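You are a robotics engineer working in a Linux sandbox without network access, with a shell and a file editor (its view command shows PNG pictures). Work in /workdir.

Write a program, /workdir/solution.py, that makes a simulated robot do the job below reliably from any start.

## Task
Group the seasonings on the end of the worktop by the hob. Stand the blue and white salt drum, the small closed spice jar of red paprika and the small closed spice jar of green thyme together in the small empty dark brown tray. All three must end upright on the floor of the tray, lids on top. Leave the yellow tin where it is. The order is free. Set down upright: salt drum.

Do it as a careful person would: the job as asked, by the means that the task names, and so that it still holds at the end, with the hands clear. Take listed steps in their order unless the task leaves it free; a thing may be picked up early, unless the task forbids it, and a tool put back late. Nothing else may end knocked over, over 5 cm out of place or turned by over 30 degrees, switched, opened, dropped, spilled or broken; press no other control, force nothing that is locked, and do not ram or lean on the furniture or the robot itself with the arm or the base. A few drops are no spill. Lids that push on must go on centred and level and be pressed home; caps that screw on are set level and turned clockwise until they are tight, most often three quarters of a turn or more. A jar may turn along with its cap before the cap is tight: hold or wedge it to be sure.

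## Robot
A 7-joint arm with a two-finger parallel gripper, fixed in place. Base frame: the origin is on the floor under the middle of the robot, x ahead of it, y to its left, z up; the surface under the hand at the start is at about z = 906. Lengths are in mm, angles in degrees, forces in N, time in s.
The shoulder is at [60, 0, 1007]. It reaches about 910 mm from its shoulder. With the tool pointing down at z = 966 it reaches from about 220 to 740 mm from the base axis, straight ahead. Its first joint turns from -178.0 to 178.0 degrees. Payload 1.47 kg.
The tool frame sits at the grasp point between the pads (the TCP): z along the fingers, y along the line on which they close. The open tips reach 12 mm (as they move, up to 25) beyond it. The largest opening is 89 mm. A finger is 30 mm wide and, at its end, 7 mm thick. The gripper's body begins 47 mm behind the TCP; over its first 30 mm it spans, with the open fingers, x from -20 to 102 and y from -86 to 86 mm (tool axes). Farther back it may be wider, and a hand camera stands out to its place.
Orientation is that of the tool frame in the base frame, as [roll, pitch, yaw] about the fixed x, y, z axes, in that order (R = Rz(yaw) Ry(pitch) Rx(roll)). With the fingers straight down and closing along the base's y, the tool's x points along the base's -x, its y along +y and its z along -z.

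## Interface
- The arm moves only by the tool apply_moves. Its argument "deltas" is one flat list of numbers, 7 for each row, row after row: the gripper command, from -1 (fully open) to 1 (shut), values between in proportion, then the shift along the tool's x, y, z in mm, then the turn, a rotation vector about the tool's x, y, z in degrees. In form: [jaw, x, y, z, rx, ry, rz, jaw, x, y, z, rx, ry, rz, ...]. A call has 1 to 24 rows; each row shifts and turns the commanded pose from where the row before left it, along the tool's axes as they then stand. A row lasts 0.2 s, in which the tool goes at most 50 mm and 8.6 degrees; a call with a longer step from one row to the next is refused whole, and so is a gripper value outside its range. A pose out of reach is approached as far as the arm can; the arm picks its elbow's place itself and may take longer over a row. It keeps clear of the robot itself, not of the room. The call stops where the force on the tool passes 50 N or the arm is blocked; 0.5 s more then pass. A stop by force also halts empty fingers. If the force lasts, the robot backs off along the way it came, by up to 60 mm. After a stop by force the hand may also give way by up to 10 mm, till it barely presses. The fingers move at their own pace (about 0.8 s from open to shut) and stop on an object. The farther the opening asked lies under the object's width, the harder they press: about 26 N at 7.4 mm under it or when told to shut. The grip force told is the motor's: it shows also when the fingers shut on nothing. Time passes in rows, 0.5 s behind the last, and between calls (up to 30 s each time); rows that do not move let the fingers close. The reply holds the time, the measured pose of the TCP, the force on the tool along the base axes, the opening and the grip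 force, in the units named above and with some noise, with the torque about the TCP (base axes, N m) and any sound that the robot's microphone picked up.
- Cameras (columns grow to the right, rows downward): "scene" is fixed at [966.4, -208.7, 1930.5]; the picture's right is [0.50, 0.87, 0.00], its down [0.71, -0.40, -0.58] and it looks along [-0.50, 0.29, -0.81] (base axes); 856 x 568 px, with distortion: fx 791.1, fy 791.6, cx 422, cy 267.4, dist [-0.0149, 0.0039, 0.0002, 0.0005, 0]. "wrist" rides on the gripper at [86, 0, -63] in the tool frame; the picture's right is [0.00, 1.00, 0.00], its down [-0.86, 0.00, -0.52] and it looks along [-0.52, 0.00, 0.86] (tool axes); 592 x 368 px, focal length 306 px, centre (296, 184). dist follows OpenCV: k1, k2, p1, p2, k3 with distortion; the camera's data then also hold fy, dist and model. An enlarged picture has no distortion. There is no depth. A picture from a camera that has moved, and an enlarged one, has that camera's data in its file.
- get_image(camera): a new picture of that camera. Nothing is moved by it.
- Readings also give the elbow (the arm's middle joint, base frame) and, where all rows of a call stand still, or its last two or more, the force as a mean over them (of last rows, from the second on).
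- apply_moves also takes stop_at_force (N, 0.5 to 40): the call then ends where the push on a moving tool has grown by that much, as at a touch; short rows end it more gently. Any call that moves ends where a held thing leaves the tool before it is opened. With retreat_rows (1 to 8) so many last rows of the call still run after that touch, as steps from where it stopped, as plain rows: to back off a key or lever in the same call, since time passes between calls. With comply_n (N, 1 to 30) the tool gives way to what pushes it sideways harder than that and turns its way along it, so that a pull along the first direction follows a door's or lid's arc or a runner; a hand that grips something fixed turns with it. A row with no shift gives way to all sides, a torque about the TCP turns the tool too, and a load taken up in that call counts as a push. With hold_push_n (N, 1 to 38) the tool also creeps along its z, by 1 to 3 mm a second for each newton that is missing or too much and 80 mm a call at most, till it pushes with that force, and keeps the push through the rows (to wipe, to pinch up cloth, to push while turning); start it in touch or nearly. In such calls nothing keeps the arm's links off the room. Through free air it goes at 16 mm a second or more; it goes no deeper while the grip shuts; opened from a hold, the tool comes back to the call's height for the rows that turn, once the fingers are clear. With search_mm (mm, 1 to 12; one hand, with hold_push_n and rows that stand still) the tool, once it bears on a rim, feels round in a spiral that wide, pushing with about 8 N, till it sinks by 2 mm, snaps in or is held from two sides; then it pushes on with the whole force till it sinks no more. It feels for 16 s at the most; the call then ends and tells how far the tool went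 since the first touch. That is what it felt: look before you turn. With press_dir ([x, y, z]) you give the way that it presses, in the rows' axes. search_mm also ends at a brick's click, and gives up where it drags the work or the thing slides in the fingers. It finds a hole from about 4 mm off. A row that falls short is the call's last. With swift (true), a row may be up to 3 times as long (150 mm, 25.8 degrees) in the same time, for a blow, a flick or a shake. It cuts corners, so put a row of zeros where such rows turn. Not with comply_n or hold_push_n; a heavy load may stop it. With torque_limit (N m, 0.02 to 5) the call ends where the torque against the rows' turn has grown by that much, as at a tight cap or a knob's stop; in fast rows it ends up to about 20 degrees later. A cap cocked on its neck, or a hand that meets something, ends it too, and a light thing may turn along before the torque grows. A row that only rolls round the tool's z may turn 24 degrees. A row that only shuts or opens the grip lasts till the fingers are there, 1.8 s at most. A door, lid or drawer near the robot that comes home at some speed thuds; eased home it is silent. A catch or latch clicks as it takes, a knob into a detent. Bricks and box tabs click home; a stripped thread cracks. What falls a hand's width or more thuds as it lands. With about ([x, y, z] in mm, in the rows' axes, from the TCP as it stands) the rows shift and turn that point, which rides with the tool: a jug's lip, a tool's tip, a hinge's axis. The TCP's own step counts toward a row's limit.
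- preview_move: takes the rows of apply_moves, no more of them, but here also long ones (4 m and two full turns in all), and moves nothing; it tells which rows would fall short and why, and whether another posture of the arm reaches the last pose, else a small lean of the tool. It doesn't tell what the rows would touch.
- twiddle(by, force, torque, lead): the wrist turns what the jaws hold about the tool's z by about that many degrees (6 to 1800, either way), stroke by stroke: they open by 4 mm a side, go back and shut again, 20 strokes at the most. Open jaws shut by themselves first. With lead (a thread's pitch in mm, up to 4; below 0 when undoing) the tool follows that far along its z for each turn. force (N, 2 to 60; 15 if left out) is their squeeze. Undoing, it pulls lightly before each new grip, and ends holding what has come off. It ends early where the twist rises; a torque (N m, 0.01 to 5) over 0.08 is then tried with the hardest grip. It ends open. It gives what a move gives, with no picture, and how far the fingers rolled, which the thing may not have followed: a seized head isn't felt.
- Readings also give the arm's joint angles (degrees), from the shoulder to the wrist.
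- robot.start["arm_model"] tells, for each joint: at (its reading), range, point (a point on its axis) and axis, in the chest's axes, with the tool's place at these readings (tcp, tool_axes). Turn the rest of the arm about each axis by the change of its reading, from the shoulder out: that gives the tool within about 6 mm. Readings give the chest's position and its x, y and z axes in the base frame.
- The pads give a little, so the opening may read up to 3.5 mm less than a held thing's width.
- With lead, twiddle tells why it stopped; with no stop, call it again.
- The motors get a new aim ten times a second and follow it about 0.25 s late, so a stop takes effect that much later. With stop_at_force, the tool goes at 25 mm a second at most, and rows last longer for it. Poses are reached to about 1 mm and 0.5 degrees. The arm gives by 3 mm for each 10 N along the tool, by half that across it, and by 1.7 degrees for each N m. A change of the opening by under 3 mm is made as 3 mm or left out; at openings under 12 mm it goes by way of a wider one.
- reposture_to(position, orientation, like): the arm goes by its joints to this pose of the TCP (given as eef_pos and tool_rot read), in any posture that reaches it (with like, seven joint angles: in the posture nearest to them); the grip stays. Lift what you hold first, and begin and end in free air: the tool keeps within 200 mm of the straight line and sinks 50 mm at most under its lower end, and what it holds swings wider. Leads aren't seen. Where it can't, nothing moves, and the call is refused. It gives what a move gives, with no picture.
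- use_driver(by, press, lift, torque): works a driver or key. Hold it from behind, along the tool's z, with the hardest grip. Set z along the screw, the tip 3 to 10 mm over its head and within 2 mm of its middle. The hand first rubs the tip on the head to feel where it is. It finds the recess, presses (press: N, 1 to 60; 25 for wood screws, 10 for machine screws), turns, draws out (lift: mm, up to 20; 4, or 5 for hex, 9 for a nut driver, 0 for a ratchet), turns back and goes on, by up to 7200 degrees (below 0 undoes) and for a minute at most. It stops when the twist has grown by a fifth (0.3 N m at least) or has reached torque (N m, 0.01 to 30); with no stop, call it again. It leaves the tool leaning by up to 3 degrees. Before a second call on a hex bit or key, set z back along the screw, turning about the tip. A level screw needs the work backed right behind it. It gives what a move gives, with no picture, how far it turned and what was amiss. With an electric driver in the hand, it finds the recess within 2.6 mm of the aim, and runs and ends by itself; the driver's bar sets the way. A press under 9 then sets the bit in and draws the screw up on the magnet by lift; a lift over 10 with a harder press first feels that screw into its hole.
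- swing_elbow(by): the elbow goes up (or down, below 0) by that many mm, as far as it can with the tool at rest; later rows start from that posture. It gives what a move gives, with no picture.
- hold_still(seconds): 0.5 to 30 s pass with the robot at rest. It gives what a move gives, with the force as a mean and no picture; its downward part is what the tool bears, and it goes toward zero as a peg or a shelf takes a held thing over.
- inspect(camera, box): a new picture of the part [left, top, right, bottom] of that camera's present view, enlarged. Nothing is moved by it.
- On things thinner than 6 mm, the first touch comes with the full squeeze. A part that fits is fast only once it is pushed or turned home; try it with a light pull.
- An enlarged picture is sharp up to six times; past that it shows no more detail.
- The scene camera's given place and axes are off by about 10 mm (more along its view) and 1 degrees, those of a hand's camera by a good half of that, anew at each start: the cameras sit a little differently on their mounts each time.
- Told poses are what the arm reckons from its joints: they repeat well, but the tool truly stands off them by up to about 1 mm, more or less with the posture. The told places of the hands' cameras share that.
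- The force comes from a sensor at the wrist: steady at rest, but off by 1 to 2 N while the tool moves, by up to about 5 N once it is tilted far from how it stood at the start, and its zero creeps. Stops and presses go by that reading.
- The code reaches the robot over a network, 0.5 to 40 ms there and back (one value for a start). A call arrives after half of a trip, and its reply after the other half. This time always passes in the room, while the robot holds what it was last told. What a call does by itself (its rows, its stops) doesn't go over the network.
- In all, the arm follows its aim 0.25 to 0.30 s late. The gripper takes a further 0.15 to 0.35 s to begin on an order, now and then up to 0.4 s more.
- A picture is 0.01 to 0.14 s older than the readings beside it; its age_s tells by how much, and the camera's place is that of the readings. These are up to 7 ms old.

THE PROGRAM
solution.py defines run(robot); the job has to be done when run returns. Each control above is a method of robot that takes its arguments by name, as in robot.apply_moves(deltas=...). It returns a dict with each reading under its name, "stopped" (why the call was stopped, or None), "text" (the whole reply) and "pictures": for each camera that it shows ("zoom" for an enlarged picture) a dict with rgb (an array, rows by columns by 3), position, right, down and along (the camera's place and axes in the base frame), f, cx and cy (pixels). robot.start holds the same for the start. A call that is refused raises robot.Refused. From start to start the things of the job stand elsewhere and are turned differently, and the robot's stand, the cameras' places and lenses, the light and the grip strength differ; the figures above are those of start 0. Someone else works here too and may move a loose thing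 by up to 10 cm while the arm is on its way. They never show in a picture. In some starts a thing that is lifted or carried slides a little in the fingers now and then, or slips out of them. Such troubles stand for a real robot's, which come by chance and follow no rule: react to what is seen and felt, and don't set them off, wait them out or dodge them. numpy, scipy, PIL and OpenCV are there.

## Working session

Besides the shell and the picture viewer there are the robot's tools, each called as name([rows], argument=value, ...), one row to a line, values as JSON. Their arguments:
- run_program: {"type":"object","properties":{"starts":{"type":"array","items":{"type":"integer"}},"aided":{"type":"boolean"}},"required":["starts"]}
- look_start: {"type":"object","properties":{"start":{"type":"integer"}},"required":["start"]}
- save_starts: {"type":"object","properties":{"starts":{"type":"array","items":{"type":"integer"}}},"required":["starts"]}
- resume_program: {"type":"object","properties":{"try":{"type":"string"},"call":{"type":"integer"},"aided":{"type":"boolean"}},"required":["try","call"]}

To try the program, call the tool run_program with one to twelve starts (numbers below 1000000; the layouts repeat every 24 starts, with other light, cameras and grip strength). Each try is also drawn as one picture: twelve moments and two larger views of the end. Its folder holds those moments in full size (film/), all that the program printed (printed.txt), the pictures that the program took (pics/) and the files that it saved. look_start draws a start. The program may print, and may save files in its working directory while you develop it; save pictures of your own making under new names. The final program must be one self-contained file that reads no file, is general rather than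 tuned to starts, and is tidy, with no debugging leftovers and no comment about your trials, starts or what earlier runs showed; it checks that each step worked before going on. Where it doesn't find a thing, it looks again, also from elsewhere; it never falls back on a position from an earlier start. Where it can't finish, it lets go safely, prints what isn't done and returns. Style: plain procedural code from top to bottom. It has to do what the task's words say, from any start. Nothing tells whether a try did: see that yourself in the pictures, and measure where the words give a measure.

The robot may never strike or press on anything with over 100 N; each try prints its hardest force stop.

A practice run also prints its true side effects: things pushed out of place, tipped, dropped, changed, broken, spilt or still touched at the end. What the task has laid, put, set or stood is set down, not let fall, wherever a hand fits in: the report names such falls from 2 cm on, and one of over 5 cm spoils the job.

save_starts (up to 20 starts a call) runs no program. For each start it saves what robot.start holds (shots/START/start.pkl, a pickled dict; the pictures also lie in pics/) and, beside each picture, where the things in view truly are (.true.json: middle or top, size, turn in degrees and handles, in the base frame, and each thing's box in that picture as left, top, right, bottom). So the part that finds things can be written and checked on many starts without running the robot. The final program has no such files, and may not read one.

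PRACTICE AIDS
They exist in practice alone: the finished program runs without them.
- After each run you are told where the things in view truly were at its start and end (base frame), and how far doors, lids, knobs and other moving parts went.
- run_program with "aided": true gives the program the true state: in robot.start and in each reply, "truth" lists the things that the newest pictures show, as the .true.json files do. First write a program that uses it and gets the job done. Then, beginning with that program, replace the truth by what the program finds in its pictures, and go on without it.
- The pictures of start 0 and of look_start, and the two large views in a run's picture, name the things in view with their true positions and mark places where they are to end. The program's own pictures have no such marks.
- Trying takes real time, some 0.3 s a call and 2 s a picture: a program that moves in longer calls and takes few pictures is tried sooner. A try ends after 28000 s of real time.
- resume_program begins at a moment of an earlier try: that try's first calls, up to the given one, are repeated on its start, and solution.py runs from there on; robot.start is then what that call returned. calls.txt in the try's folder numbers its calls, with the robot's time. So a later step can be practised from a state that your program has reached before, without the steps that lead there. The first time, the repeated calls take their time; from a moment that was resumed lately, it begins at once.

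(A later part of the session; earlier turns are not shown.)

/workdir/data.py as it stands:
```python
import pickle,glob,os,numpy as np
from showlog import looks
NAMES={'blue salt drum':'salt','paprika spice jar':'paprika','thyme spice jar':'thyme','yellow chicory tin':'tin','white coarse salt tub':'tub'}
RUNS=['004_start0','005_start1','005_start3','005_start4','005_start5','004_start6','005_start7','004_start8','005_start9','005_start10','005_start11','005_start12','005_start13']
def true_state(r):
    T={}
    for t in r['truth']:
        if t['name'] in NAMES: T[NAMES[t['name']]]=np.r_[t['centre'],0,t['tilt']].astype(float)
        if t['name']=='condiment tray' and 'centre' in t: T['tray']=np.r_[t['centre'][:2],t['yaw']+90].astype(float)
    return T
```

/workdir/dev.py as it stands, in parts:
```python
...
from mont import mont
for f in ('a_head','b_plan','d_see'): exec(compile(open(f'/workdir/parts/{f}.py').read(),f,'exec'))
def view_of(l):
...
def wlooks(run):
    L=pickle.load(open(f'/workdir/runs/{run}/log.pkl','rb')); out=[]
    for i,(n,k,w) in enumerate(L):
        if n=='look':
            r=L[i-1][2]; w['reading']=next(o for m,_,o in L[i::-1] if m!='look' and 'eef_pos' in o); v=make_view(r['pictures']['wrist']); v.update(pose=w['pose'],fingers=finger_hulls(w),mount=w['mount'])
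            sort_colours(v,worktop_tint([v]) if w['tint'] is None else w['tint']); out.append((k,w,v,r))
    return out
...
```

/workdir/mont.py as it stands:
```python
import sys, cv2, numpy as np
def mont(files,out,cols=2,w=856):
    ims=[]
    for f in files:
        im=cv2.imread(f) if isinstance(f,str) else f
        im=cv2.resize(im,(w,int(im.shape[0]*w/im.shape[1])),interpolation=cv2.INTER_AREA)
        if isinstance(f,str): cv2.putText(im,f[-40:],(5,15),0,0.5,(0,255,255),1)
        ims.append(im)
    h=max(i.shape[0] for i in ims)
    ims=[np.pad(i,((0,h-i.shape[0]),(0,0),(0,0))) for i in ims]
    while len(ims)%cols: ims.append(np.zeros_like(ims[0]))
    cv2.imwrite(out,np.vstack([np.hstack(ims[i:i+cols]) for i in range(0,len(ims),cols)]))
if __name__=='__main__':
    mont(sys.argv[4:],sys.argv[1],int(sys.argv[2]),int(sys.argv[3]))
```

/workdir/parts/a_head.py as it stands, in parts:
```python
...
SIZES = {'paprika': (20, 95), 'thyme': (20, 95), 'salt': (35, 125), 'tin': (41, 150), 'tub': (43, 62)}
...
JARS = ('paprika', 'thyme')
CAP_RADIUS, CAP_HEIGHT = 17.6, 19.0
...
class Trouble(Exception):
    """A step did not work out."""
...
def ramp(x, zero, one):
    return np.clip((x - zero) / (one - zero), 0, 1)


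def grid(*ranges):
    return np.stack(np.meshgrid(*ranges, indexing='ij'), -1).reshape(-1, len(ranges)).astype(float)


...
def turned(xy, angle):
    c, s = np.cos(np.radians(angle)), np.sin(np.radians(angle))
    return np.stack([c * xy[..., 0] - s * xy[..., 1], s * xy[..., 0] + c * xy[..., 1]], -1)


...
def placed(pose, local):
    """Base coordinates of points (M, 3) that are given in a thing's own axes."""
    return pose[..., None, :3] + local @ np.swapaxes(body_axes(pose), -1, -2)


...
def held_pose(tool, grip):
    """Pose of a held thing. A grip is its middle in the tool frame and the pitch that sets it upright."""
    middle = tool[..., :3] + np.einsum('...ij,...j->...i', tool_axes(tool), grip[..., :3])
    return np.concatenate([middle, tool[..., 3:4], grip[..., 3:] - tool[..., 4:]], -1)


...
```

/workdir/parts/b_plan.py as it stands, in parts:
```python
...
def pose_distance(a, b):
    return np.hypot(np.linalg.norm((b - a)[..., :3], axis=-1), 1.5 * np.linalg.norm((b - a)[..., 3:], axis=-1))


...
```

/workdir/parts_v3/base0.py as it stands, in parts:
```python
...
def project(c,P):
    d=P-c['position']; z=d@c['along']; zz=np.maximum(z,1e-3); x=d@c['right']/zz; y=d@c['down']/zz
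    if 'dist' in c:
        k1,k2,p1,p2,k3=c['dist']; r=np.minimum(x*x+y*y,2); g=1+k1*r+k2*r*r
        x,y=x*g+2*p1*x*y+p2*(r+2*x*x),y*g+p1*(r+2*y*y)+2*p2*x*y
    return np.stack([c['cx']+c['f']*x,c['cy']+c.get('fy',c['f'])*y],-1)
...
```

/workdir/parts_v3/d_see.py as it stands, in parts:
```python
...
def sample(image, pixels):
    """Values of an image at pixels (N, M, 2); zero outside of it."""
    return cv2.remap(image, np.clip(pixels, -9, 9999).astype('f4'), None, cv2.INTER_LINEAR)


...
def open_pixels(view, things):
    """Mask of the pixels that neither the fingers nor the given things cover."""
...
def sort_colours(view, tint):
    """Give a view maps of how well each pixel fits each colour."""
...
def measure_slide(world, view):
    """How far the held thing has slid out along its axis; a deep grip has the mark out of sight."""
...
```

```bash
cd /workdir && cat > ed.py <<'EOF'
def sub(f,a,b):
    f='/workdir/parts/'+f+'.py'; s=open(f).read(); assert s.count(a)==1,(f,a,s.count(a)); open(f,'w').write(s.replace(a,b))
EOF
python - <<'EOF'
from ed import sub
sub('b_plan',"(away[:, 0] < 1)","(pose_distance(poses, start) < 1)")
sub('c_move',"""        if stopped:
            raise Trouble(f'a move was stopped: {stopped}')
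    miss = world['pose'] - goal
    if np.linalg.norm(miss[:3]) > 10 or np.abs(miss[3:]).max() > 4:
        raise Trouble('a move fell short')
""","""        if stopped:
            raise Trouble('a move was stopped by a touch')
        miss = world['pose'] - b
        if np.linalg.norm(miss[:3]) > 10 or np.abs(miss[3:]).max() > 4:
            raise Trouble('a move fell short')
""")
EOF
cat > t23.py <<'EOF'
from dev import *
out=[]
for s in (54,72,74,77,80,83):
    run=f'009_start{s}'
    L=pickle.load(open(f'/workdir/runs/{run}/log.pkl','rb'))
    if s==74: pickle.dump(L[:420],open(f'/workdir/runs/{run}/log.pkl','wb'))
    del L
    for i,(k,w,v,r) in enumerate(wlooks(run)):
        if w['held'] and k=='fill_tray':
            out.append((run,i,w['held'],w,{q:v[q] for q in v if q!='colours'},np.array([0,0,w['up']]),np.zeros(5)))
pickle.dump(out,open('tmp/held2.pkl','wb')); print(len(out))
row=[]
for run,i,n,w,v,e,T in out:
    sort_colours(v,w['tint']); row.append(measure_slide(w,v)); del v['colours']
    if e[2]==42: print(run,i,n,w['grip'].round(),row); row=[]
EOF
python t23.py | sed 's/np.float64//g'
```

```text
280
009_start54 12 salt [-27.   0.  31.  42.] [0.0, 0.0, 0.0, 0.0, 0.0]
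009_start54 20 thyme [-9.  0. 14. 32.] [(-2.0), (7.5), (17.5), (24.0), (36.0)]
009_start54 28 thyme [  6.   0.  17. -22.] [(0.5), (11.0), (19.0), (30.5), (42.0)]
009_start54 36 paprika [-6.  0. 16. 22.] [(-1.0), (7.0), (20.0), (26.0), (40.0)]
009_start54 44 paprika [ 0.  0. 18.  0.] [(0.0), (9.5), (18.5), (30.0), (40.5)]
009_start72 12 salt [-28.   0.  32.  42.] [0.0, 0.0, 0.0, 0.0, 0.0]
009_start72 20 salt [-18.   0.  27.  32.] [0.0, 0.0, 0.0, 0.0, 0.0]
009_start72 28 salt [-14.   0.  29.  22.] [0.0, 0.0, 0.0, 0.0, 0.0]
009_start72 36 salt [-8.  0. 32. 12.] [(0.0), (10.5), (21.0), (31.5), 0.0]
009_start72 44 salt [-2.  0. 23.  0.] [(0.5), (9.5), (21.5), (30.5), (42.0)]
009_start72 52 salt [ 11.   0.  31. -22.] [(-0.5), (9.5), (19.0), (30.0), (41.5)]
009_start72 60 thyme [-1.  0.  7. 12.] [(0.5), (10.0), (20.5), (29.5), (43.5)]
009_start72 68 thyme [-6.  0. 16. 22.] [(0.0), (11.0), (20.5), (28.5), (41.0)]
009_start72 76 paprika [-6.  0. 16. 22.] [(-1.0), (9.0), (19.5), (30.0), (39.5)]
009_start72 84 paprika [  6.   0.  16. -22.] [(0.5), (11.0), (19.5), (30.5), (43.0)]
009_start74 12 salt [-28.   0.  31.  42.] [0.0, 0.0, 0.0, 0.0, 0.0]
009_start74 20 salt [-17.   0.  28.  32.] [0.0, 0.0, 0.0, 0.0, 0.0]
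009_start74 28 salt [-13.   0.  30.  22.] [0.0, 0.0, 0.0, 0.0, 0.0]
009_start74 36 salt [-8.  0. 32. 12.] [(1.0), (11.0), (20.5), 0.0, 0.0]
009_start74 48 salt [-28.   0.  31.  42.] [0.0, 0.0, 0.0, 0.0, 0.0]
009_start74 56 salt [-17.   0.  28.  32.] [0.0, 0.0, 0.0, 0.0, 0.0]
009_start74 64 salt [-13.   0.  29.  22.] [0.0, 0.0, 0.0, 0.0, 0.0]
009_start74 72 salt [-8.  0. 31. 12.] [(2.5), (12.5), (20.5), 0.0, 0.0]
009_start74 84 salt [-28.   0.  31.  42.] [0.0, 0.0, 0.0, 0.0, 0.0]
009_start74 92 salt [-17.   0.  28.  32.] [0.0, 0.0, 0.0, 0.0, 0.0]
009_start74 100 salt [-13.   0.  30.  22.] [0.0, 0.0, 0.0, 0.0, 0.0]
009_start74 108 salt [-9.  0. 32. 12.] [(1.5), (11.5), (21.5), 0.0, 0.0]
009_start77 12 salt [-28.   0.  30.  42.] [0.0, 0.0, 0.0, 0.0, 0.0]
009_start77 20 salt [-17.   0.  27.  32.] [0.0, 0.0, 0.0, 0.0, 0.0]
009_start77 28 salt [-13.   0.  30.  22.] [0.0, 0.0, 0.0, 0.0, 0.0]
009_start77 36 salt [-7.  0. 32. 12.] [(-1.0), (8.0), (19.5), (28.5), 0.0]
009_start77 44 salt [-0.  0. 22.  0.] [(-0.5), (10.0), (18.0), (29.5), (41.0)]
009_start77 52 salt [ 13.   0.  30. -22.] [(0.0), (9.5), (19.0), (30.0), (42.0)]
009_start77 60 thyme [-9.  0. 15. 32.] [(0.0), (10.0), (17.5), (30.5), (32.5)]
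009_start77 68 paprika [  6.   0.  16. -22.] [(1.0), (11.0), (20.0), (30.5), (43.0)]
009_start77 76 paprika [-5.  0.  5. 42.] [0.0, 0.0, 0.0, 0.0, 0.0]
009_start80 12 salt [-27.   0.  31.  42.] [0.0, 0.0, 0.0, 0.0, 0.0]
009_start80 20 salt [-17.   0.  28.  32.] [0.0, 0.0, 0.0, 0.0, 0.0]
009_start80 28 salt [-13.   0.  30.  22.] [0.0, 0.0, 0.0, 0.0, 0.0]
009_start80 36 salt [-8.  0. 32. 12.] [(0.0), (9.0), (19.0), (30.0), 0.0]
009_start80 44 salt [-0.  0. 22.  0.] [(-0.5), (10.0), (18.0), (29.0), 0.0]
009_start80 52 salt [ 12.   0.  31. -22.] [(-0.5), (10.0), (19.0), (29.0), (41.0)]
009_start80 60 thyme [-9.  0. 14. 32.] [(-1.0), (7.5), (13.5), (31.0), (38.0)]
009_start80 68 thyme [-5.  0.  6. 42.] [0.0, 0.0, 0.0, 0.0, 0.0]
009_start80 76 paprika [-0.  0. 17.  0.] [(0.0), (9.0), (19.5), (30.0), (41.0)]
009_start80 84 paprika [-9.  0. 15. 32.] [(-1.0), (6.5), (17.0), (28.0), (37.0)]
009_start83 12 salt [-28.   0.  30.  42.] [0.0, 0.0, 0.0, 0.0, 0.0]
009_start83 20 salt [-17.   0.  28.  32.] [0.0, 0.0, 0.0, 0.0, 0.0]
009_start83 28 salt [-13.   0.  30.  22.] [0.0, 0.0, 0.0, 0.0, 0.0]
009_start83 36 salt [-7.  0. 31. 12.] [(-1.5), (8.5), (17.5), (29.0), 0.0]
009_start83 44 salt [-1.  0. 23.  0.] [(-0.5), (9.0), (18.0), (28.0), (41.0)]
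009_start83 52 salt [ 12.   0.  30. -22.] [0.0, (9.5), (18.0), (30.0), (42.0)]
009_start83 60 thyme [  6.   0.  17. -22.] [(0.5), (10.5), (19.5), (30.0), (44.0)]
009_start83 68 thyme [-9.  0. 15. 32.] [(-3.0), (5.5), (18.0), (24.0), (37.0)]
009_start83 76 paprika [-1.  0. 17.  0.] [(0.5), (10.5), (19.0), (29.0), (42.0)]
009_start83 84 paprika [-5.  0.  5. 42.] [0.0, 0.0, (4.0), 0.0, 0.0]
```

```bash
cd /workdir && cat > t24.py <<'EOF'
from dev import *
H=pickle.load(open('tmp/held2.pkl','rb'))+[h for h in pickle.load(open('tmp/held.pkl','rb')) if h[2]=='salt' or h[5][2]>10]
def rim_fit(world,view,slides):
    name=world['held']; pose=held_pose(world['pose'],world['grip'])
    radius=CAP_RADIUS if name in JARS else SIZES[name][0]; height=SIZES[name][1]
    shifts=grid(slides,np.arange(-3,3.1,1),np.arange(-2,2.1,1))
    out=np.c_[turned(np.array([1.0,0]),np.arange(0,360,10)),np.zeros(36)]
    centres=np.c_[shifts[:,1:],height/2-shifts[:,0]][:,None]
    image=np.dstack([cv2.GaussianBlur(view['rgb'],(0,0),0.8),open_pixels(view,{})])
    inner,outer=(sample(image,project(view,placed(pose,centres+out*(radius+d)))) for d in (-0.8,0.8))
    seen=inner[...,3]*outer[...,3]
    change=(inner-outer)[...,:3]/((inner+outer)[...,:3].mean(-1,keepdims=True)/2+25)
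    strength=ramp(np.hypot(change.mean(-1),3*change.std(-1)),0.03,0.2)
    return ((strength*seen).sum(1)/(seen.sum(1)+3)).reshape(len(slides),-1).max(1),seen.sum(1).reshape(len(slides),-1).max(1)
slides=np.arange(-6,50,1.0); row=[]
for run,i,n,w,v,e,T in H:
    if run=='009_start74' and i>40: continue
    f,c=rim_fit(w,v,slides); b=f.argmax(); far=np.abs(slides-slides[b])>8
    row.append(f'{e[2]:3.0f}:{slides[b]:3.0f} {f[b]:.2f}/{f[far].max():.2f} n{c[b]:2.0f}')
    if e[2]==42 or not run.startswith('009'):
        if run.startswith('009') or e[2]>8 or f[b]>0.45: print(run[4:],f'{i:2d}',n[:4],f"{w['grip'][3]:3.0f}",' | '.join(row))
        row=[]
EOF
python t24.py | sort -k3,3 -k4,4n -s
```

```text
start72 84 papr -22   0: 26 0.61/0.52 n29 |  10: 41 0.53/0.51 n30 |  19: 18 0.56/0.48 n29 |  30: 19 0.62/0.59 n29 |  42: 42 0.78/0.63 n30
start77 68 papr -22   0: 27 0.54/0.38 n29 |  10: 39 0.56/0.47 n29 |  19: 19 0.49/0.49 n29 |  30: 29 0.66/0.55 n29 |  42: 41 0.81/0.41 n30
start54 44 papr   0   0: 21 0.79/0.62 n14 |  10: 26 0.54/0.50 n23 |  19: 19 0.77/0.55 n13 |  30: 31 0.89/0.59 n28 |  42: 41 0.89/0.35 n30
start80 76 papr   0   0: 16 0.71/0.56 n15 |  10: 10 0.63/0.54 n11 |  19: 20 0.53/0.51 n24 |  30: 31 0.74/0.57 n29 |  42: 40 0.74/0.60 n30
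start83 76 papr   0   0: 20 0.78/0.63 n14 |  10: 48 0.51/0.46 n35 |  19: 19 0.66/0.49 n13 |  30: 31 0.85/0.54 n28 |  42: 42 0.76/0.32 n31
start54 36 papr  22   0: 24 0.78/0.75 n14 |  10: 23 0.76/0.74 n14 |  19: 18 0.69/0.55 n11 |  30: 29 0.81/0.72 n22 |  42: 44 0.90/0.57 n32
start72 76 papr  22   0: 12 0.63/0.48 n14 |  10: 48 0.53/0.49 n34 |  19: 22 0.66/0.50 n24 |  30: 33 0.73/0.52 n29 |  42: 40 0.80/0.64 n30
start80 84 papr  32   0: 10 0.75/0.70 n10 |  10: 12 0.75/0.64 n11 |  19: 15 0.75/0.64 n13 |  30: 26 0.85/0.72 n26 |  42: 43 0.89/0.78 n33
start77 76 papr  42   0: 22 0.77/0.75 n12 |  10: 19 0.77/0.73 n11 |  19: 21 0.79/0.75 n12 |  30: 29 0.84/0.77 n16 |  42: 45 0.91/0.79 n29
start83 84 papr  42   0: 29 0.79/0.75 n13 |  10: 29 0.79/0.75 n13 |  19: 32 0.79/0.75 n15 |  30: 31 0.81/0.75 n14 |  42: 44 0.85/0.80 n22
start50 35 salt -32  37:  4 0.46/0.42 n 7
start72 52 salt -22   0:  8 0.74/0.26 n 9 |  10:  9 0.66/0.36 n10 |  19: 18 0.71/0.57 n24 |  30: 29 0.85/0.43 n23 |  42: 42 0.89/0.56 n26
start77 52 salt -22   0: 12 0.75/0.54 n 9 |  10: 33 0.57/0.55 n24 |  19: 19 0.47/0.40 n23 |  30: 30 0.53/0.49 n24 |  42: 43 0.65/0.48 n27
start80 52 salt -22   0: 11 0.73/0.26 n 8 |  10: 17 0.44/0.31 n21 |  19: 18 0.43/0.35 n23 |  30: 30 0.62/0.40 n23 |  42: 42 0.74/0.59 n26
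start83 52 salt -22   0: 21 0.44/0.30 n20 |  10: 17 0.72/0.32 n 8 |  19: 18 0.48/0.35 n 8 |  30: 17 0.50/0.44 n 8 |  42: 42 0.59/0.50 n26
start55 55 salt -12   3: 15 0.68/0.38 n 7
start55 56 salt -12  -1: 12 0.70/0.40 n 7
start55 57 salt -12  -1: 14 0.70/0.43 n 7
start55 58 salt -12  -1: 15 0.70/0.39 n 7
start55 59 salt -12  -1: 14 0.70/0.44 n 7
start72 44 salt   0   0: 11 0.73/0.70 n 8 |  10: 23 0.73/0.67 n 9 |  19: 28 0.63/0.41 n13 |  30: 31 0.58/0.42 n16 |  42: 41 0.73/0.50 n26
start77 44 salt   0   0: 23 0.72/0.70 n 8 |  10: 24 0.73/0.70 n 8 |  19: 30 0.75/0.46 n11 |  30: 34 0.58/0.40 n15 |  42: 42 0.64/0.54 n26
start80 44 salt   0   0:  8 0.70/0.36 n 7 |  10: 17 0.70/0.67 n 7 |  19: 29 0.74/0.70 n 9 |  30: 32 0.67/0.45 n11 |  42: 42 0.72/0.33 n25
start83 44 salt   0   0: 12 0.70/0.35 n 7 |  10: 18 0.70/0.62 n 7 |  19: 33 0.73/0.70 n10 |  30: 35 0.75/0.64 n12 |  42: 43 0.64/0.22 n22
start49 22 salt   0   3: 11 0.67/0.26 n 6
start49 23 salt   0   2: 10 0.67/0.27 n 6
start49 24 salt   0   3: 10 0.67/0.29 n 6
start50 91 salt   0   5: 10 0.67/0.54 n 6
start50 92 salt   0   1:  7 0.67/0.48 n 6
start50 93 salt   0   1:  8 0.67/0.62 n 6
start50 94 salt   0   2:  2 0.67/0.67 n 6
start50 95 salt   0   1:  3 0.67/0.67 n 6
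start52 25 salt   0   4: 13 0.70/0.50 n 7
start52 26 salt   0   1: 12 0.68/0.50 n 7
start52 27 salt   0   1: 14 0.67/0.46 n 7
start53 23 salt   0   2:  8 0.67/0.38 n 6
start53 24 salt   0  43: 44 0.75/0.57 n22
start53 25 salt   0  -2: -1 0.78/0.44 n23
start53 33 salt   0   2: 26 0.70/0.69 n 7
start53 34 salt   0   2: 26 0.70/0.67 n 7
start60 23 salt   0   1: 24 0.70/0.67 n 7
start60 24 salt   0   1: 28 0.71/0.67 n11
start60 25 salt   0   1: 24 0.70/0.67 n 7
start72 36 salt  12   0: 17 0.76/0.73 n11 |  10: 17 0.75/0.57 n11 |  19: 20 0.59/0.49 n13 |  30: 29 0.72/0.44 n20 |  42: 41 0.77/0.53 n29
start74 36 salt  12   0: 18 0.75/0.70 n 9 |  10: 26 0.77/0.75 n11 |  19: 28 0.78/0.64 n13 |  30: 30 0.77/0.53 n14 |  42: 42 0.82/0.23 n27
start77 36 salt  12   0: 16 0.75/0.70 n 9 |  10: 13 0.75/0.75 n 9 |  19: 20 0.76/0.59 n11 |  30: 30 0.77/0.51 n19 |  42: 42 0.76/0.44 n29
start80 36 salt  12   0: 17 0.75/0.70 n10 |  10: 16 0.75/0.72 n 9 |  19: 20 0.75/0.61 n10 |  30: 29 0.73/0.44 n17 |  42: 43 0.79/0.43 n30
start83 36 salt  12   0: 13 0.73/0.67 n 8 |  10: 27 0.77/0.75 n11 |  19: 21 0.75/0.75 n 9 |  30: 28 0.74/0.60 n12 |  42: 40 0.75/0.43 n23
start72 28 salt  22   0: 11 0.73/0.68 n 9 |  10: 16 0.69/0.67 n10 |  19: 11 0.70/0.67 n 9 |  30: 30 0.71/0.60 n19 |  42: 44 0.79/0.45 n30
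start74 28 salt  22   0: 24 0.79/0.75 n11 |  10: 33 0.79/0.75 n15 |  19: 25 0.79/0.76 n11 |  30: 32 0.81/0.74 n15 |  42: 43 0.86/0.60 n23
start77 28 salt  22   0:  4 0.73/0.70 n 8 |  10: 20 0.74/0.69 n11 |  19: 21 0.69/0.66 n12 |  30: 30 0.74/0.65 n17 |  42: 44 0.80/0.50 n29
start80 28 salt  22   0: 12 0.75/0.72 n 9 |  10: 20 0.77/0.69 n11 |  19: 20 0.71/0.69 n11 |  30: 31 0.69/0.63 n17 |  42: 44 0.78/0.57 n29
start83 28 salt  22   0:  8 0.73/0.72 n 8 |  10: 21 0.71/0.70 n10 |  19: 14 0.74/0.72 n 9 |  30: 25 0.70/0.69 n11 |  42: 43 0.74/0.64 n22
start3 22 salt  22  -0: 16 0.68/0.64 n 9
start3 23 salt  22  -0: 16 0.68/0.66 n 9
start3 24 salt  22   0: 20 0.63/0.63 n 9
start62 32 salt  22   1: 16 0.75/0.73 n 9
start62 33 salt  22   1: 16 0.75/0.71 n 9
start62 34 salt  22   0: 20 0.76/0.73 n10
start72 20 salt  32   0:  2 0.75/0.75 n 9 |  10: 15 0.77/0.75 n11 |  19: 21 0.81/0.74 n13 |  30: 30 0.84/0.70 n17 |  42: 43 0.83/0.65 n27
start74 20 salt  32   0:  4 0.75/0.75 n 9 |  10: 21 0.78/0.75 n11 |  19: 19 0.79/0.72 n11 |  30: 33 0.82/0.77 n16 |  42: 43 0.86/0.69 n21
start77 20 salt  32   0: 22 0.64/0.63 n13 |  10: 24 0.63/0.61 n13 |  19: 25 0.67/0.63 n14 |  30: 31 0.77/0.64 n16 |  42: 44 0.82/0.63 n23
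start80 20 salt  32   0:  3 0.75/0.75 n 9 |  10: 17 0.79/0.75 n11 |  19: 26 0.79/0.78 n14 |  30: 32 0.82/0.75 n18 |  42: 43 0.78/0.61 n23
start83 20 salt  32   0: 11 0.69/0.65 n10 |  10: 20 0.73/0.69 n11 |  19: 20 0.79/0.79 n11 |  30: 31 0.81/0.67 n13 |  42: 44 0.82/0.63 n21
start50 44 salt  32  41: 41 0.90/0.62 n26
start50 45 salt  32  41: 41 0.90/0.61 n26
start50 46 salt  32  41: 40 0.90/0.58 n26
start50 47 salt  32  41: 41 0.90/0.55 n26
start50 48 salt  32  40: 41 0.90/0.57 n26
start54 12 salt  42   0:  5 0.79/0.75 n11 |  10: 16 0.80/0.79 n13 |  19: 20 0.81/0.77 n13 |  30: 31 0.83/0.71 n18 |  42: 42 0.88/0.64 n23
start72 12 salt  42   0:  2 0.79/0.70 n11 |  10: 12 0.80/0.77 n13 |  19: 19 0.83/0.72 n17 |  30: 31 0.87/0.68 n22 |  42: 43 0.90/0.63 n29
start74 12 salt  42   0:  3 0.79/0.75 n11 |  10: 17 0.81/0.79 n13 |  19: 19 0.81/0.77 n13 |  30: 32 0.85/0.72 n19 |  42: 44 0.89/0.63 n25
start77 12 salt  42   0:  5 0.79/0.77 n11 |  10: 19 0.81/0.80 n15 |  19: 22 0.82/0.79 n16 |  30: 33 0.85/0.76 n20 |  42: 43 0.89/0.64 n24
start80 12 salt  42   0:  5 0.79/0.75 n11 |  10: 15 0.80/0.79 n13 |  19: 20 0.82/0.79 n15 |  30: 32 0.84/0.77 n21 |  42: 42 0.87/0.65 n26
start83 12 salt  42   0:  5 0.78/0.75 n11 |  10: 15 0.80/0.77 n12 |  19: 21 0.81/0.79 n13 |  30: 32 0.81/0.75 n17 |  42: 42 0.83/0.67 n22
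start54 28 thym -22   0: 19 0.77/0.47 n13 |  10: 38 0.49/0.47 n29 |  19: 18 0.58/0.53 n11 |  30: 49 0.58/0.52 n35 |  42: 41 0.63/0.39 n28
start83 60 thym -22   0: 19 0.63/0.34 n27 |  10: 28 0.44/0.43 n28 |  19: 18 0.81/0.46 n16 |  30: 28 0.76/0.59 n28 |  42: 44 0.89/0.60 n30
start72 60 thym  12   0: 23 0.77/0.57 n14 |  10: 12 0.75/0.53 n10 |  19: 22 0.73/0.43 n13 |  30: 31 0.84/0.57 n26 |  42: 45 0.82/0.35 n29
start55 21 thym  12  17: 36 0.75/0.28 n 9
start55 31 thym  12  41: 22 0.61/0.54 n 7
start55 32 thym  12  41: 18 0.46/0.42 n 7
start55 33 thym  12  40: 19 0.69/0.61 n 7
start55 34 thym  12  41: 22 0.57/0.50 n 7
start55 35 thym  12  40: 21 0.67/0.62 n 7
start55 36 thym  12  40: 23 0.65/0.57 n 7
start72 68 thym  22   0: 11 0.62/0.56 n12 |  10: 11 0.60/0.42 n12 |  19: 18 0.79/0.43 n23 |  30: 29 0.84/0.48 n28 |  42: 42 0.89/0.50 n31
start55 45 thym  22  40: 44 0.74/0.35 n12
start62 15 thym  22  42: 40 0.80/0.44 n19
start62 16 thym  22  13: 11 0.80/0.60 n20
start54 20 thym  32   0: 24 0.77/0.75 n14 |  10: 18 0.75/0.69 n11 |  19: 23 0.76/0.71 n13 |  30: 32 0.84/0.77 n22 |  42: 45 0.91/0.84 n32
start77 60 thym  32   0: 10 0.71/0.63 n11 |  10: 14 0.73/0.70 n15 |  19: 23 0.84/0.79 n24 |  30: 34 0.90/0.84 n30 |  42: 46 0.91/0.88 n34
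start80 60 thym  32   0: 12 0.75/0.73 n12 |  10: 15 0.76/0.69 n13 |  19: 19 0.77/0.70 n17 |  30: 30 0.88/0.66 n28 |  42: 43 0.90/0.80 n33
start83 68 thym  32   0: 20 0.77/0.74 n13 |  10: 18 0.75/0.73 n12 |  19: 17 0.74/0.69 n12 |  30: 28 0.82/0.72 n21 |  42: 39 0.89/0.61 n31
start80 68 thym  42   0: 17 0.75/0.73 n12 |  10: 21 0.76/0.73 n13 |  19: 22 0.75/0.75 n15 |  30: 31 0.85/0.77 n22 |  42: 45 0.90/0.84 n30
```

```bash
cd /workdir && cat > t24.py <<'EOF'
from dev import *
H=pickle.load(open('tmp/held2.pkl','rb'))+[h for h in pickle.load(open('tmp/held.pkl','rb')) if h[2]=='salt' or h[5][2]>10]
D=float(sys.argv[1]); PEN=float(sys.argv[2]); SAT=float(sys.argv[3])
def rim_fit(world,view,slides):
    name=world['held']; pose=held_pose(world['pose'],world['grip'])
    radius=CAP_RADIUS if name in JARS else SIZES[name][0]; height=SIZES[name][1]
    shifts=grid(slides,np.arange(-3,3.1,0.3),np.arange(-2,2.1,0.5))
    out=np.c_[turned(np.array([1.0,0]),np.arange(0,360,7.5)),np.zeros(48)]
    centres=np.c_[shifts[:,1:],height/2-shifts[:,0]][:,None]
    image=np.dstack([cv2.GaussianBlur(view['rgb'],(0,0),0.8),open_pixels(view,{})])
    inner,outer=(sample(image,project(view,placed(pose,centres+out*(radius+d)))) for d in (-D,D))
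    seen=inner[...,3]*outer[...,3]
    change=(inner-outer)[...,:3]/((inner+outer)[...,:3].mean(-1,keepdims=True)/2+25)
    strength=np.sqrt(ramp(np.hypot(change.mean(-1),3*change.std(-1)),0.03,SAT))
    return (((strength-PEN)*seen).sum(1)).reshape(len(slides),-1).max(1),seen.sum(1).reshape(len(slides),-1).max(1)
slides=np.arange(-6,50,2.0); row=[]
for run,i,n,w,v,e,T in H:
    if run=='009_start74' and i>40 or w['grip'][3]<12 or (n!='salt' and w['grip'][3]<32): continue
    f,c=rim_fit(w,v,slides); b=f.argmax(); far=np.abs(slides-slides[b])>8
    row.append(f'{e[2]:3.0f}:{slides[b]:3.0f} {f[b]:4.1f}/{f[far].max():4.1f} n{c[b]:2.0f}')
    if e[2]==42 or not run.startswith('009'):
        print(run[4:],f'{i:2d}',n[:4],f"{w['grip'][3]:3.0f}",' | '.join(row))
        row=[]
EOF
time python t24.py 0.3 0.4 0.5 | sort -k3,3 -k4,4n -s
```

```text
start80 84 papr  32   0: 14  7.0/ 5.6 n17 |  10: 18  4.8/ 1.4 n23 |  19: 18  2.8/ 1.4 n23 |  30: 30  7.7/ 0.8 n39 |  42: 42 11.9/ 3.4 n47
start77 76 papr  42   0: 20  7.4/ 6.6 n17 |  10: 18  7.2/ 6.3 n16 |  19: 20  7.7/ 6.0 n17 |  30: 30 10.2/ 6.2 n26 |  42: 42 16.2/ 5.8 n40
start83 84 papr  42   0: 20  5.3/ 4.4 n14 |  10: 12  5.3/ 5.0 n11 |  19: 20  5.6/ 4.9 n14 |  30: 30  8.1/ 5.0 n20 |  42: 42 13.3/ 6.1 n31
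start72 36 salt  12   0: 14  6.6/ 5.3 n13 |  10: 22  6.5/ 5.1 n18 |  19: 22  3.3/ 1.0 n20 |  30: 28  2.5/-0.3 n26 |  42: 40  4.7/-2.5 n38
start74 36 salt  12   0: 14  6.6/ 4.8 n11 |  10: 22  7.3/ 1.6 n13 |  19: 28  6.3/ 3.1 n19 |  30: 32  2.4/ 1.8 n22 |  42: 44  0.9/-2.5 n41
start77 36 salt  12   0: 10  6.6/ 2.6 n11 |  10: 22  7.4/ 6.0 n17 |  19: 22  4.5/ 2.9 n17 |  30: 30  2.9/-1.9 n24 |  42: 44  4.4/-2.4 n41
start80 36 salt  12   0: 16  6.4/ 5.8 n12 |  10: 22  6.6/ 5.7 n16 |  19: 24  5.6/ 2.5 n19 |  30: 32  1.8/-1.8 n27 |  42: 42  6.2/-2.2 n41
start83 36 salt  12   0: 14  6.3/ 5.1 n11 |  10: 26  7.7/ 6.4 n15 |  19: 26  6.5/ 1.9 n15 |  30: 30  4.8/ 2.7 n19 |  42: 40  6.1/-1.9 n30
start72 28 salt  22   0:  8  4.4/ 4.1 n12 |  10: 18  3.2/ 2.1 n15 |  19: 16  1.3/ 0.5 n14 |  30: 30  0.2/-1.7 n25 |  42: 44  3.4/-2.0 n41
start74 28 salt  22   0: 26  5.7/ 5.3 n16 |  10: 34  5.2/ 3.9 n21 |  19: 38  3.2/ 3.1 n25 |  30: 30  3.1/ 1.7 n19 |  42: 42  5.0/-0.5 n30
start77 28 salt  22   0: 10  3.4/ 2.4 n12 |  10: 18  1.8/ 0.9 n15 |  19: 12  0.9/ 0.2 n13 |  30: 30  0.7/ 0.1 n22 |  42: 44  6.8/-2.2 n41
start80 28 salt  22   0:  8  5.0/ 4.1 n11 |  10: 18  4.6/ 2.3 n14 |  19: 22  2.0/ 1.2 n16 |  30: 30  1.1/ 0.3 n21 |  42: 44  4.4/-1.1 n41
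start83 28 salt  22   0: 12  5.3/ 4.6 n12 |  10: 20  4.3/ 3.3 n14 |  19: 26  3.5/ 1.1 n15 |  30: 30  1.5/ 0.2 n17 |  42: 42  2.9/ 0.7 n29
start3 22 salt  22  -0: 10  4.1/ 3.2 n10
start3 23 salt  22  -0: 10  4.1/ 3.2 n10
start3 24 salt  22   0:  8  3.9/ 3.0 n10
start62 32 salt  22   1: 16  5.0/ 4.3 n13
start62 33 salt  22   1:  8  5.6/ 5.0 n11
start62 34 salt  22   0:  8  5.7/ 5.0 n11
start72 20 salt  32   0:  8  4.1/ 3.3 n13 |  10: 14  4.7/ 3.0 n15 |  19: 20  5.9/ 2.1 n18 |  30: 30  7.4/ 2.0 n24 |  42: 42  7.6/ 0.2 n37
start74 20 salt  32   0:  8  4.5/ 3.6 n13 |  10: 12  4.9/ 4.0 n13 |  19: 22  5.7/ 3.4 n16 |  30: 32  6.6/ 2.8 n21 |  42: 44  8.4/ 1.6 n30
start77 20 salt  32   0: 12  2.3/ 2.0 n14 |  10: 14  2.9/ 1.2 n14 |  19: 24  3.6/ 1.7 n18 |  30: 30  4.8/ 1.0 n22 |  42: 42  7.4/ 0.1 n31
start80 20 salt  32   0:  2  4.8/ 3.7 n12 |  10: 10  5.6/ 3.2 n14 |  19: 20  6.0/ 2.8 n16 |  30: 32  6.8/ 2.0 n23 |  42: 44  3.8/ 0.0 n34
start83 20 salt  32   0:  2  3.2/ 1.8 n12 |  10: 12  4.4/ 2.1 n13 |  19: 22  4.6/ 2.1 n15 |  30: 32  6.3/ 2.1 n21 |  42: 44  6.7/ 0.4 n29
start50 44 salt  32  41: 42 10.0/ 1.3 n36
start50 45 salt  32  41: 42 13.9/ 1.6 n36
start50 46 salt  32  41: 42 13.9/ 1.3 n36
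start50 47 salt  32  41: 42 13.7/ 1.5 n36
start50 48 salt  32  40: 42 13.8/ 1.4 n36
start54 12 salt  42   0: -2  6.7/ 4.0 n15 |  10: 10  6.9/ 2.9 n16 |  19: 18  7.0/ 2.9 n17 |  30: 30  6.9/ 2.5 n24 |  42: 42  9.3/ 1.2 n33
start72 12 salt  42   0:  2  7.2/ 1.2 n15 |  10: 10  7.3/ 2.8 n17 |  19: 20  8.5/ 2.3 n23 |  30: 30  8.5/ 0.8 n30 |  42: 42 12.8/-0.5 n39
start74 12 salt  42   0:  2  7.6/ 4.4 n14 |  10: 12  8.0/ 4.4 n16 |  19: 22  9.0/ 4.3 n19 |  30: 32  8.2/ 3.3 n25 |  42: 44  9.6/ 1.5 n34
start77 12 salt  42   0:  0  7.2/ 3.5 n14 |  10: 12  7.0/ 3.6 n16 |  19: 20  7.4/ 3.4 n21 |  30: 32  8.3/ 2.5 n27 |  42: 42 10.9/ 0.0 n34
start80 12 salt  42   0:  0  6.9/ 3.0 n15 |  10: 10  7.2/ 3.2 n16 |  19: 20  7.9/ 3.7 n20 |  30: 32  6.3/ 2.5 n28 |  42: 42  7.3/ 0.1 n37
start83 12 salt  42   0:  0  7.6/ 3.9 n14 |  10: 10  8.9/ 4.3 n16 |  19: 20  9.3/ 4.0 n19 |  30: 32  9.0/ 3.9 n24 |  42: 42  9.1/ 1.5 n31
start54 20 thym  32   0: 20  2.0/ 2.0 n18 |  10: 22  1.6/ 0.7 n20 |  19: 20  1.8/ 1.5 n18 |  30: 30  7.0/ 3.1 n29 |  42: 42 16.3/ 1.0 n43
start77 60 thym  32   0:  0  1.2/ 0.6 n12 |  10: 12  2.9/ 2.0 n18 |  19: 20  7.8/ 3.1 n31 |  30: 32 16.4/ 1.0 n41 |  42: 42 20.7/ 3.0 n46
start80 60 thym  32   0: 16  4.4/ 3.7 n21 |  10: 16  2.6/ 1.9 n21 |  19: 18  4.3/ 2.0 n24 |  30: 30 15.4/ 1.3 n39 |  42: 42 19.8/-1.6 n46
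start83 68 thym  32   0: 18  3.3/ 2.4 n18 |  10: 16  2.0/ 1.4 n16 |  19: 18  2.0/ 1.5 n18 |  30: 30  5.6/ 2.2 n35 |  42: 40  9.5/-0.1 n43
start80 68 thym  42   0:  6  5.5/ 4.7 n11 |  10: 16  5.6/ 5.2 n16 |  19: 20  6.3/ 5.1 n18 |  30: 30 11.3/ 5.0 n30 |  42: 42 20.4/ 3.8 n40
real	0m9.501s
user	0m8.279s
sys	0m1.807s
```

```bash
cd /workdir && cat > t24.py <<'EOF'
from dev import *
H=pickle.load(open('tmp/held2.pkl','rb'))+pickle.load(open('tmp/held.pkl','rb'))
D=float(sys.argv[1]); A=float(sys.argv[2]); SAT=float(sys.argv[3])
def rim_fit(world,view,slides):
    name=world['held']; pose=held_pose(world['pose'],world['grip'])
    radius=CAP_RADIUS if name in JARS else SIZES[name][0]; height=SIZES[name][1]
    shifts=grid(slides,np.arange(-3,3.1,1),np.arange(-2,2.1,1))
    out=np.c_[turned(np.array([1.0,0]),np.arange(A,361-A,7.5)),np.zeros(len(np.arange(A,361-A,7.5)))]
    centres=np.c_[shifts[:,1:],height/2-shifts[:,0]][:,None]
    image=np.dstack([cv2.GaussianBlur(view['rgb'],(0,0),0.8),open_pixels(view,{})])
    inner,outer=(sample(image,project(view,placed(pose,centres+out*(radius+d)))) for d in (-D,D))
    seen=inner[...,3]*outer[...,3]
    change=(inner-outer)[...,:3]/((inner+outer)[...,:3].mean(-1,keepdims=True)/2+25)
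    strength=ramp(np.hypot(change.mean(-1),3*change.std(-1)),0.05,SAT)
    return ((strength*seen).sum(1)/(seen.sum(1)+3)).reshape(len(slides),-1).max(1),seen.sum(1).reshape(len(slides),-1).max(1)
slides=np.arange(16,50,2.0); row=[]
for run,i,n,w,v,e,T in H:
    if run=='009_start74' and i>40: continue
    sort_colours(v,w['tint']); m=measure_slide(w,v); del v['colours']
    f,c=rim_fit(w,v,slides); b=f.argmax()
    if type(m) is float and (e[2]>15 or f[b]>0.3): print(run[4:],f'{i:2d}',n[:4],f"{w['grip'][3]:3.0f}",f'{e[2]:3.0f} :{slides[b]:3.0f} {f[b]:4.2f} n{c[b]:2.0f}')
EOF
time python t24.py 0.8 100 0.25 | sort -k5,5n -k3,3 -k4,4n -s | column -c 200
```

```text
bash: column: command not found

real	0m9.510s
user	0m7.429s
sys	0m2.245s
```

```bash
cd /workdir && python t24.py 0.8 100 0.25 | sort -k5,5n -k3,3 -k4,4n -s | paste - - -
```

```text
start83 48 salt -22   0 : 38 0.30 n19	start49 16 thym -12   0 : 28 0.37 n 6	start53 15 thym -12  -0 : 28 0.55 n 5
start53 17 thym -12   0 : 30 0.55 n16	start53 18 thym -12   0 : 30 0.59 n16	start49 15 thym -12   1 : 30 0.31 n17
start49 17 thym -12   1 : 28 0.41 n 7	start53 16 thym -12   1 : 30 0.42 n15	start77 74 papr  42  19 : 26 0.40 n 6
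start72 26 salt  22  19 : 22 0.30 n 3	start74 26 salt  22  19 : 30 0.20 n 2	start77 26 salt  22  19 : 30 0.14 n 6
start80 26 salt  22  19 : 26 0.20 n 4	start83 26 salt  22  19 : 26 0.19 n 1	start72 18 salt  32  19 : 20 0.37 n 3
start74 18 salt  32  19 : 32 0.20 n 2	start77 18 salt  32  19 : 30 0.17 n 4	start80 18 salt  32  19 : 26 0.17 n 3
start83 18 salt  32  19 : 30 0.15 n 1	start54 10 salt  42  19 : 34 0.11 n 4	start72 10 salt  42  19 : 20 0.57 n 4
start74 10 salt  42  19 : 24 0.17 n 1	start77 10 salt  42  19 : 22 0.32 n 2	start80 10 salt  42  19 : 20 0.36 n 3
start83 10 salt  42  19 : 24 0.19 n 1	start80 66 thym  42  19 : 18 0.25 n 3	start77 75 papr  42  30 : 38 0.69 n18
start83 83 papr  42  30 : 32 0.38 n 4	start74 35 salt  12  30 : 30 0.59 n 5	start72 27 salt  22  30 : 30 0.51 n 8
start74 27 salt  22  30 : 30 0.38 n 2	start77 27 salt  22  30 : 30 0.61 n 6	start80 27 salt  22  30 : 30 0.49 n 5
start83 27 salt  22  30 : 30 0.35 n 2	start72 19 salt  32  30 : 32 0.59 n 8	start74 19 salt  32  30 : 30 0.25 n 1
start77 19 salt  32  30 : 32 0.57 n 5	start80 19 salt  32  30 : 34 0.49 n 6	start83 19 salt  32  30 : 28 0.25 n 1
start54 11 salt  42  30 : 26 0.40 n 2	start72 11 salt  42  30 : 28 0.72 n 8	start74 11 salt  42  30 : 32 0.49 n 4
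start77 11 salt  42  30 : 32 0.67 n 6	start80 11 salt  42  30 : 32 0.48 n 7	start83 11 salt  42  30 : 28 0.35 n 3
start80 67 thym  42  30 : 40 0.75 n19	start50 48 salt  32  40 : 42 0.85 n18	start55 33 thym  12  40 : 46 0.56 n14
start55 35 thym  12  40 : 48 0.34 n15	start55 36 thym  12  40 : 48 0.31 n15	start50 44 salt  32  41 : 42 0.85 n17
start50 45 salt  32  41 : 48 0.86 n19	start50 46 salt  32  41 : 48 0.86 n19	start50 47 salt  32  41 : 42 0.85 n18
start55 31 thym  12  41 : 48 0.34 n15	start55 32 thym  12  41 : 48 0.39 n15	start55 34 thym  12  41 : 46 0.48 n14
start77 76 papr  42  42 : 42 0.85 n19	start83 84 papr  42  42 : 44 0.70 n11	start80 44 salt   0  42 : 42 0.81 n19
start72 36 salt  12  42 : 40 0.77 n20	start74 36 salt  12  42 : 44 0.83 n20	start77 36 salt  12  42 : 44 0.78 n20
start80 36 salt  12  42 : 42 0.76 n20	start83 36 salt  12  42 : 42 0.79 n15	start72 28 salt  22  42 : 42 0.82 n20
start74 28 salt  22  42 : 44 0.73 n10	start77 28 salt  22  42 : 42 0.83 n17	start80 28 salt  22  42 : 42 0.79 n14
start83 28 salt  22  42 : 42 0.67 n 8	start72 20 salt  32  42 : 40 0.76 n13	start74 20 salt  32  42 : 44 0.67 n 8
start77 20 salt  32  42 : 46 0.78 n12	start80 20 salt  32  42 : 40 0.61 n 9	start83 20 salt  32  42 : 46 0.50 n 8
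start54 12 salt  42  42 : 40 0.67 n 7	start72 12 salt  42  42 : 40 0.81 n14	start74 12 salt  42  42 : 42 0.70 n 8
start77 12 salt  42  42 : 48 0.76 n12	start80 12 salt  42  42 : 42 0.64 n11	start83 12 salt  42  42 : 42 0.48 n 7
start80 68 thym  42  42 : 48 0.87 n21		
```

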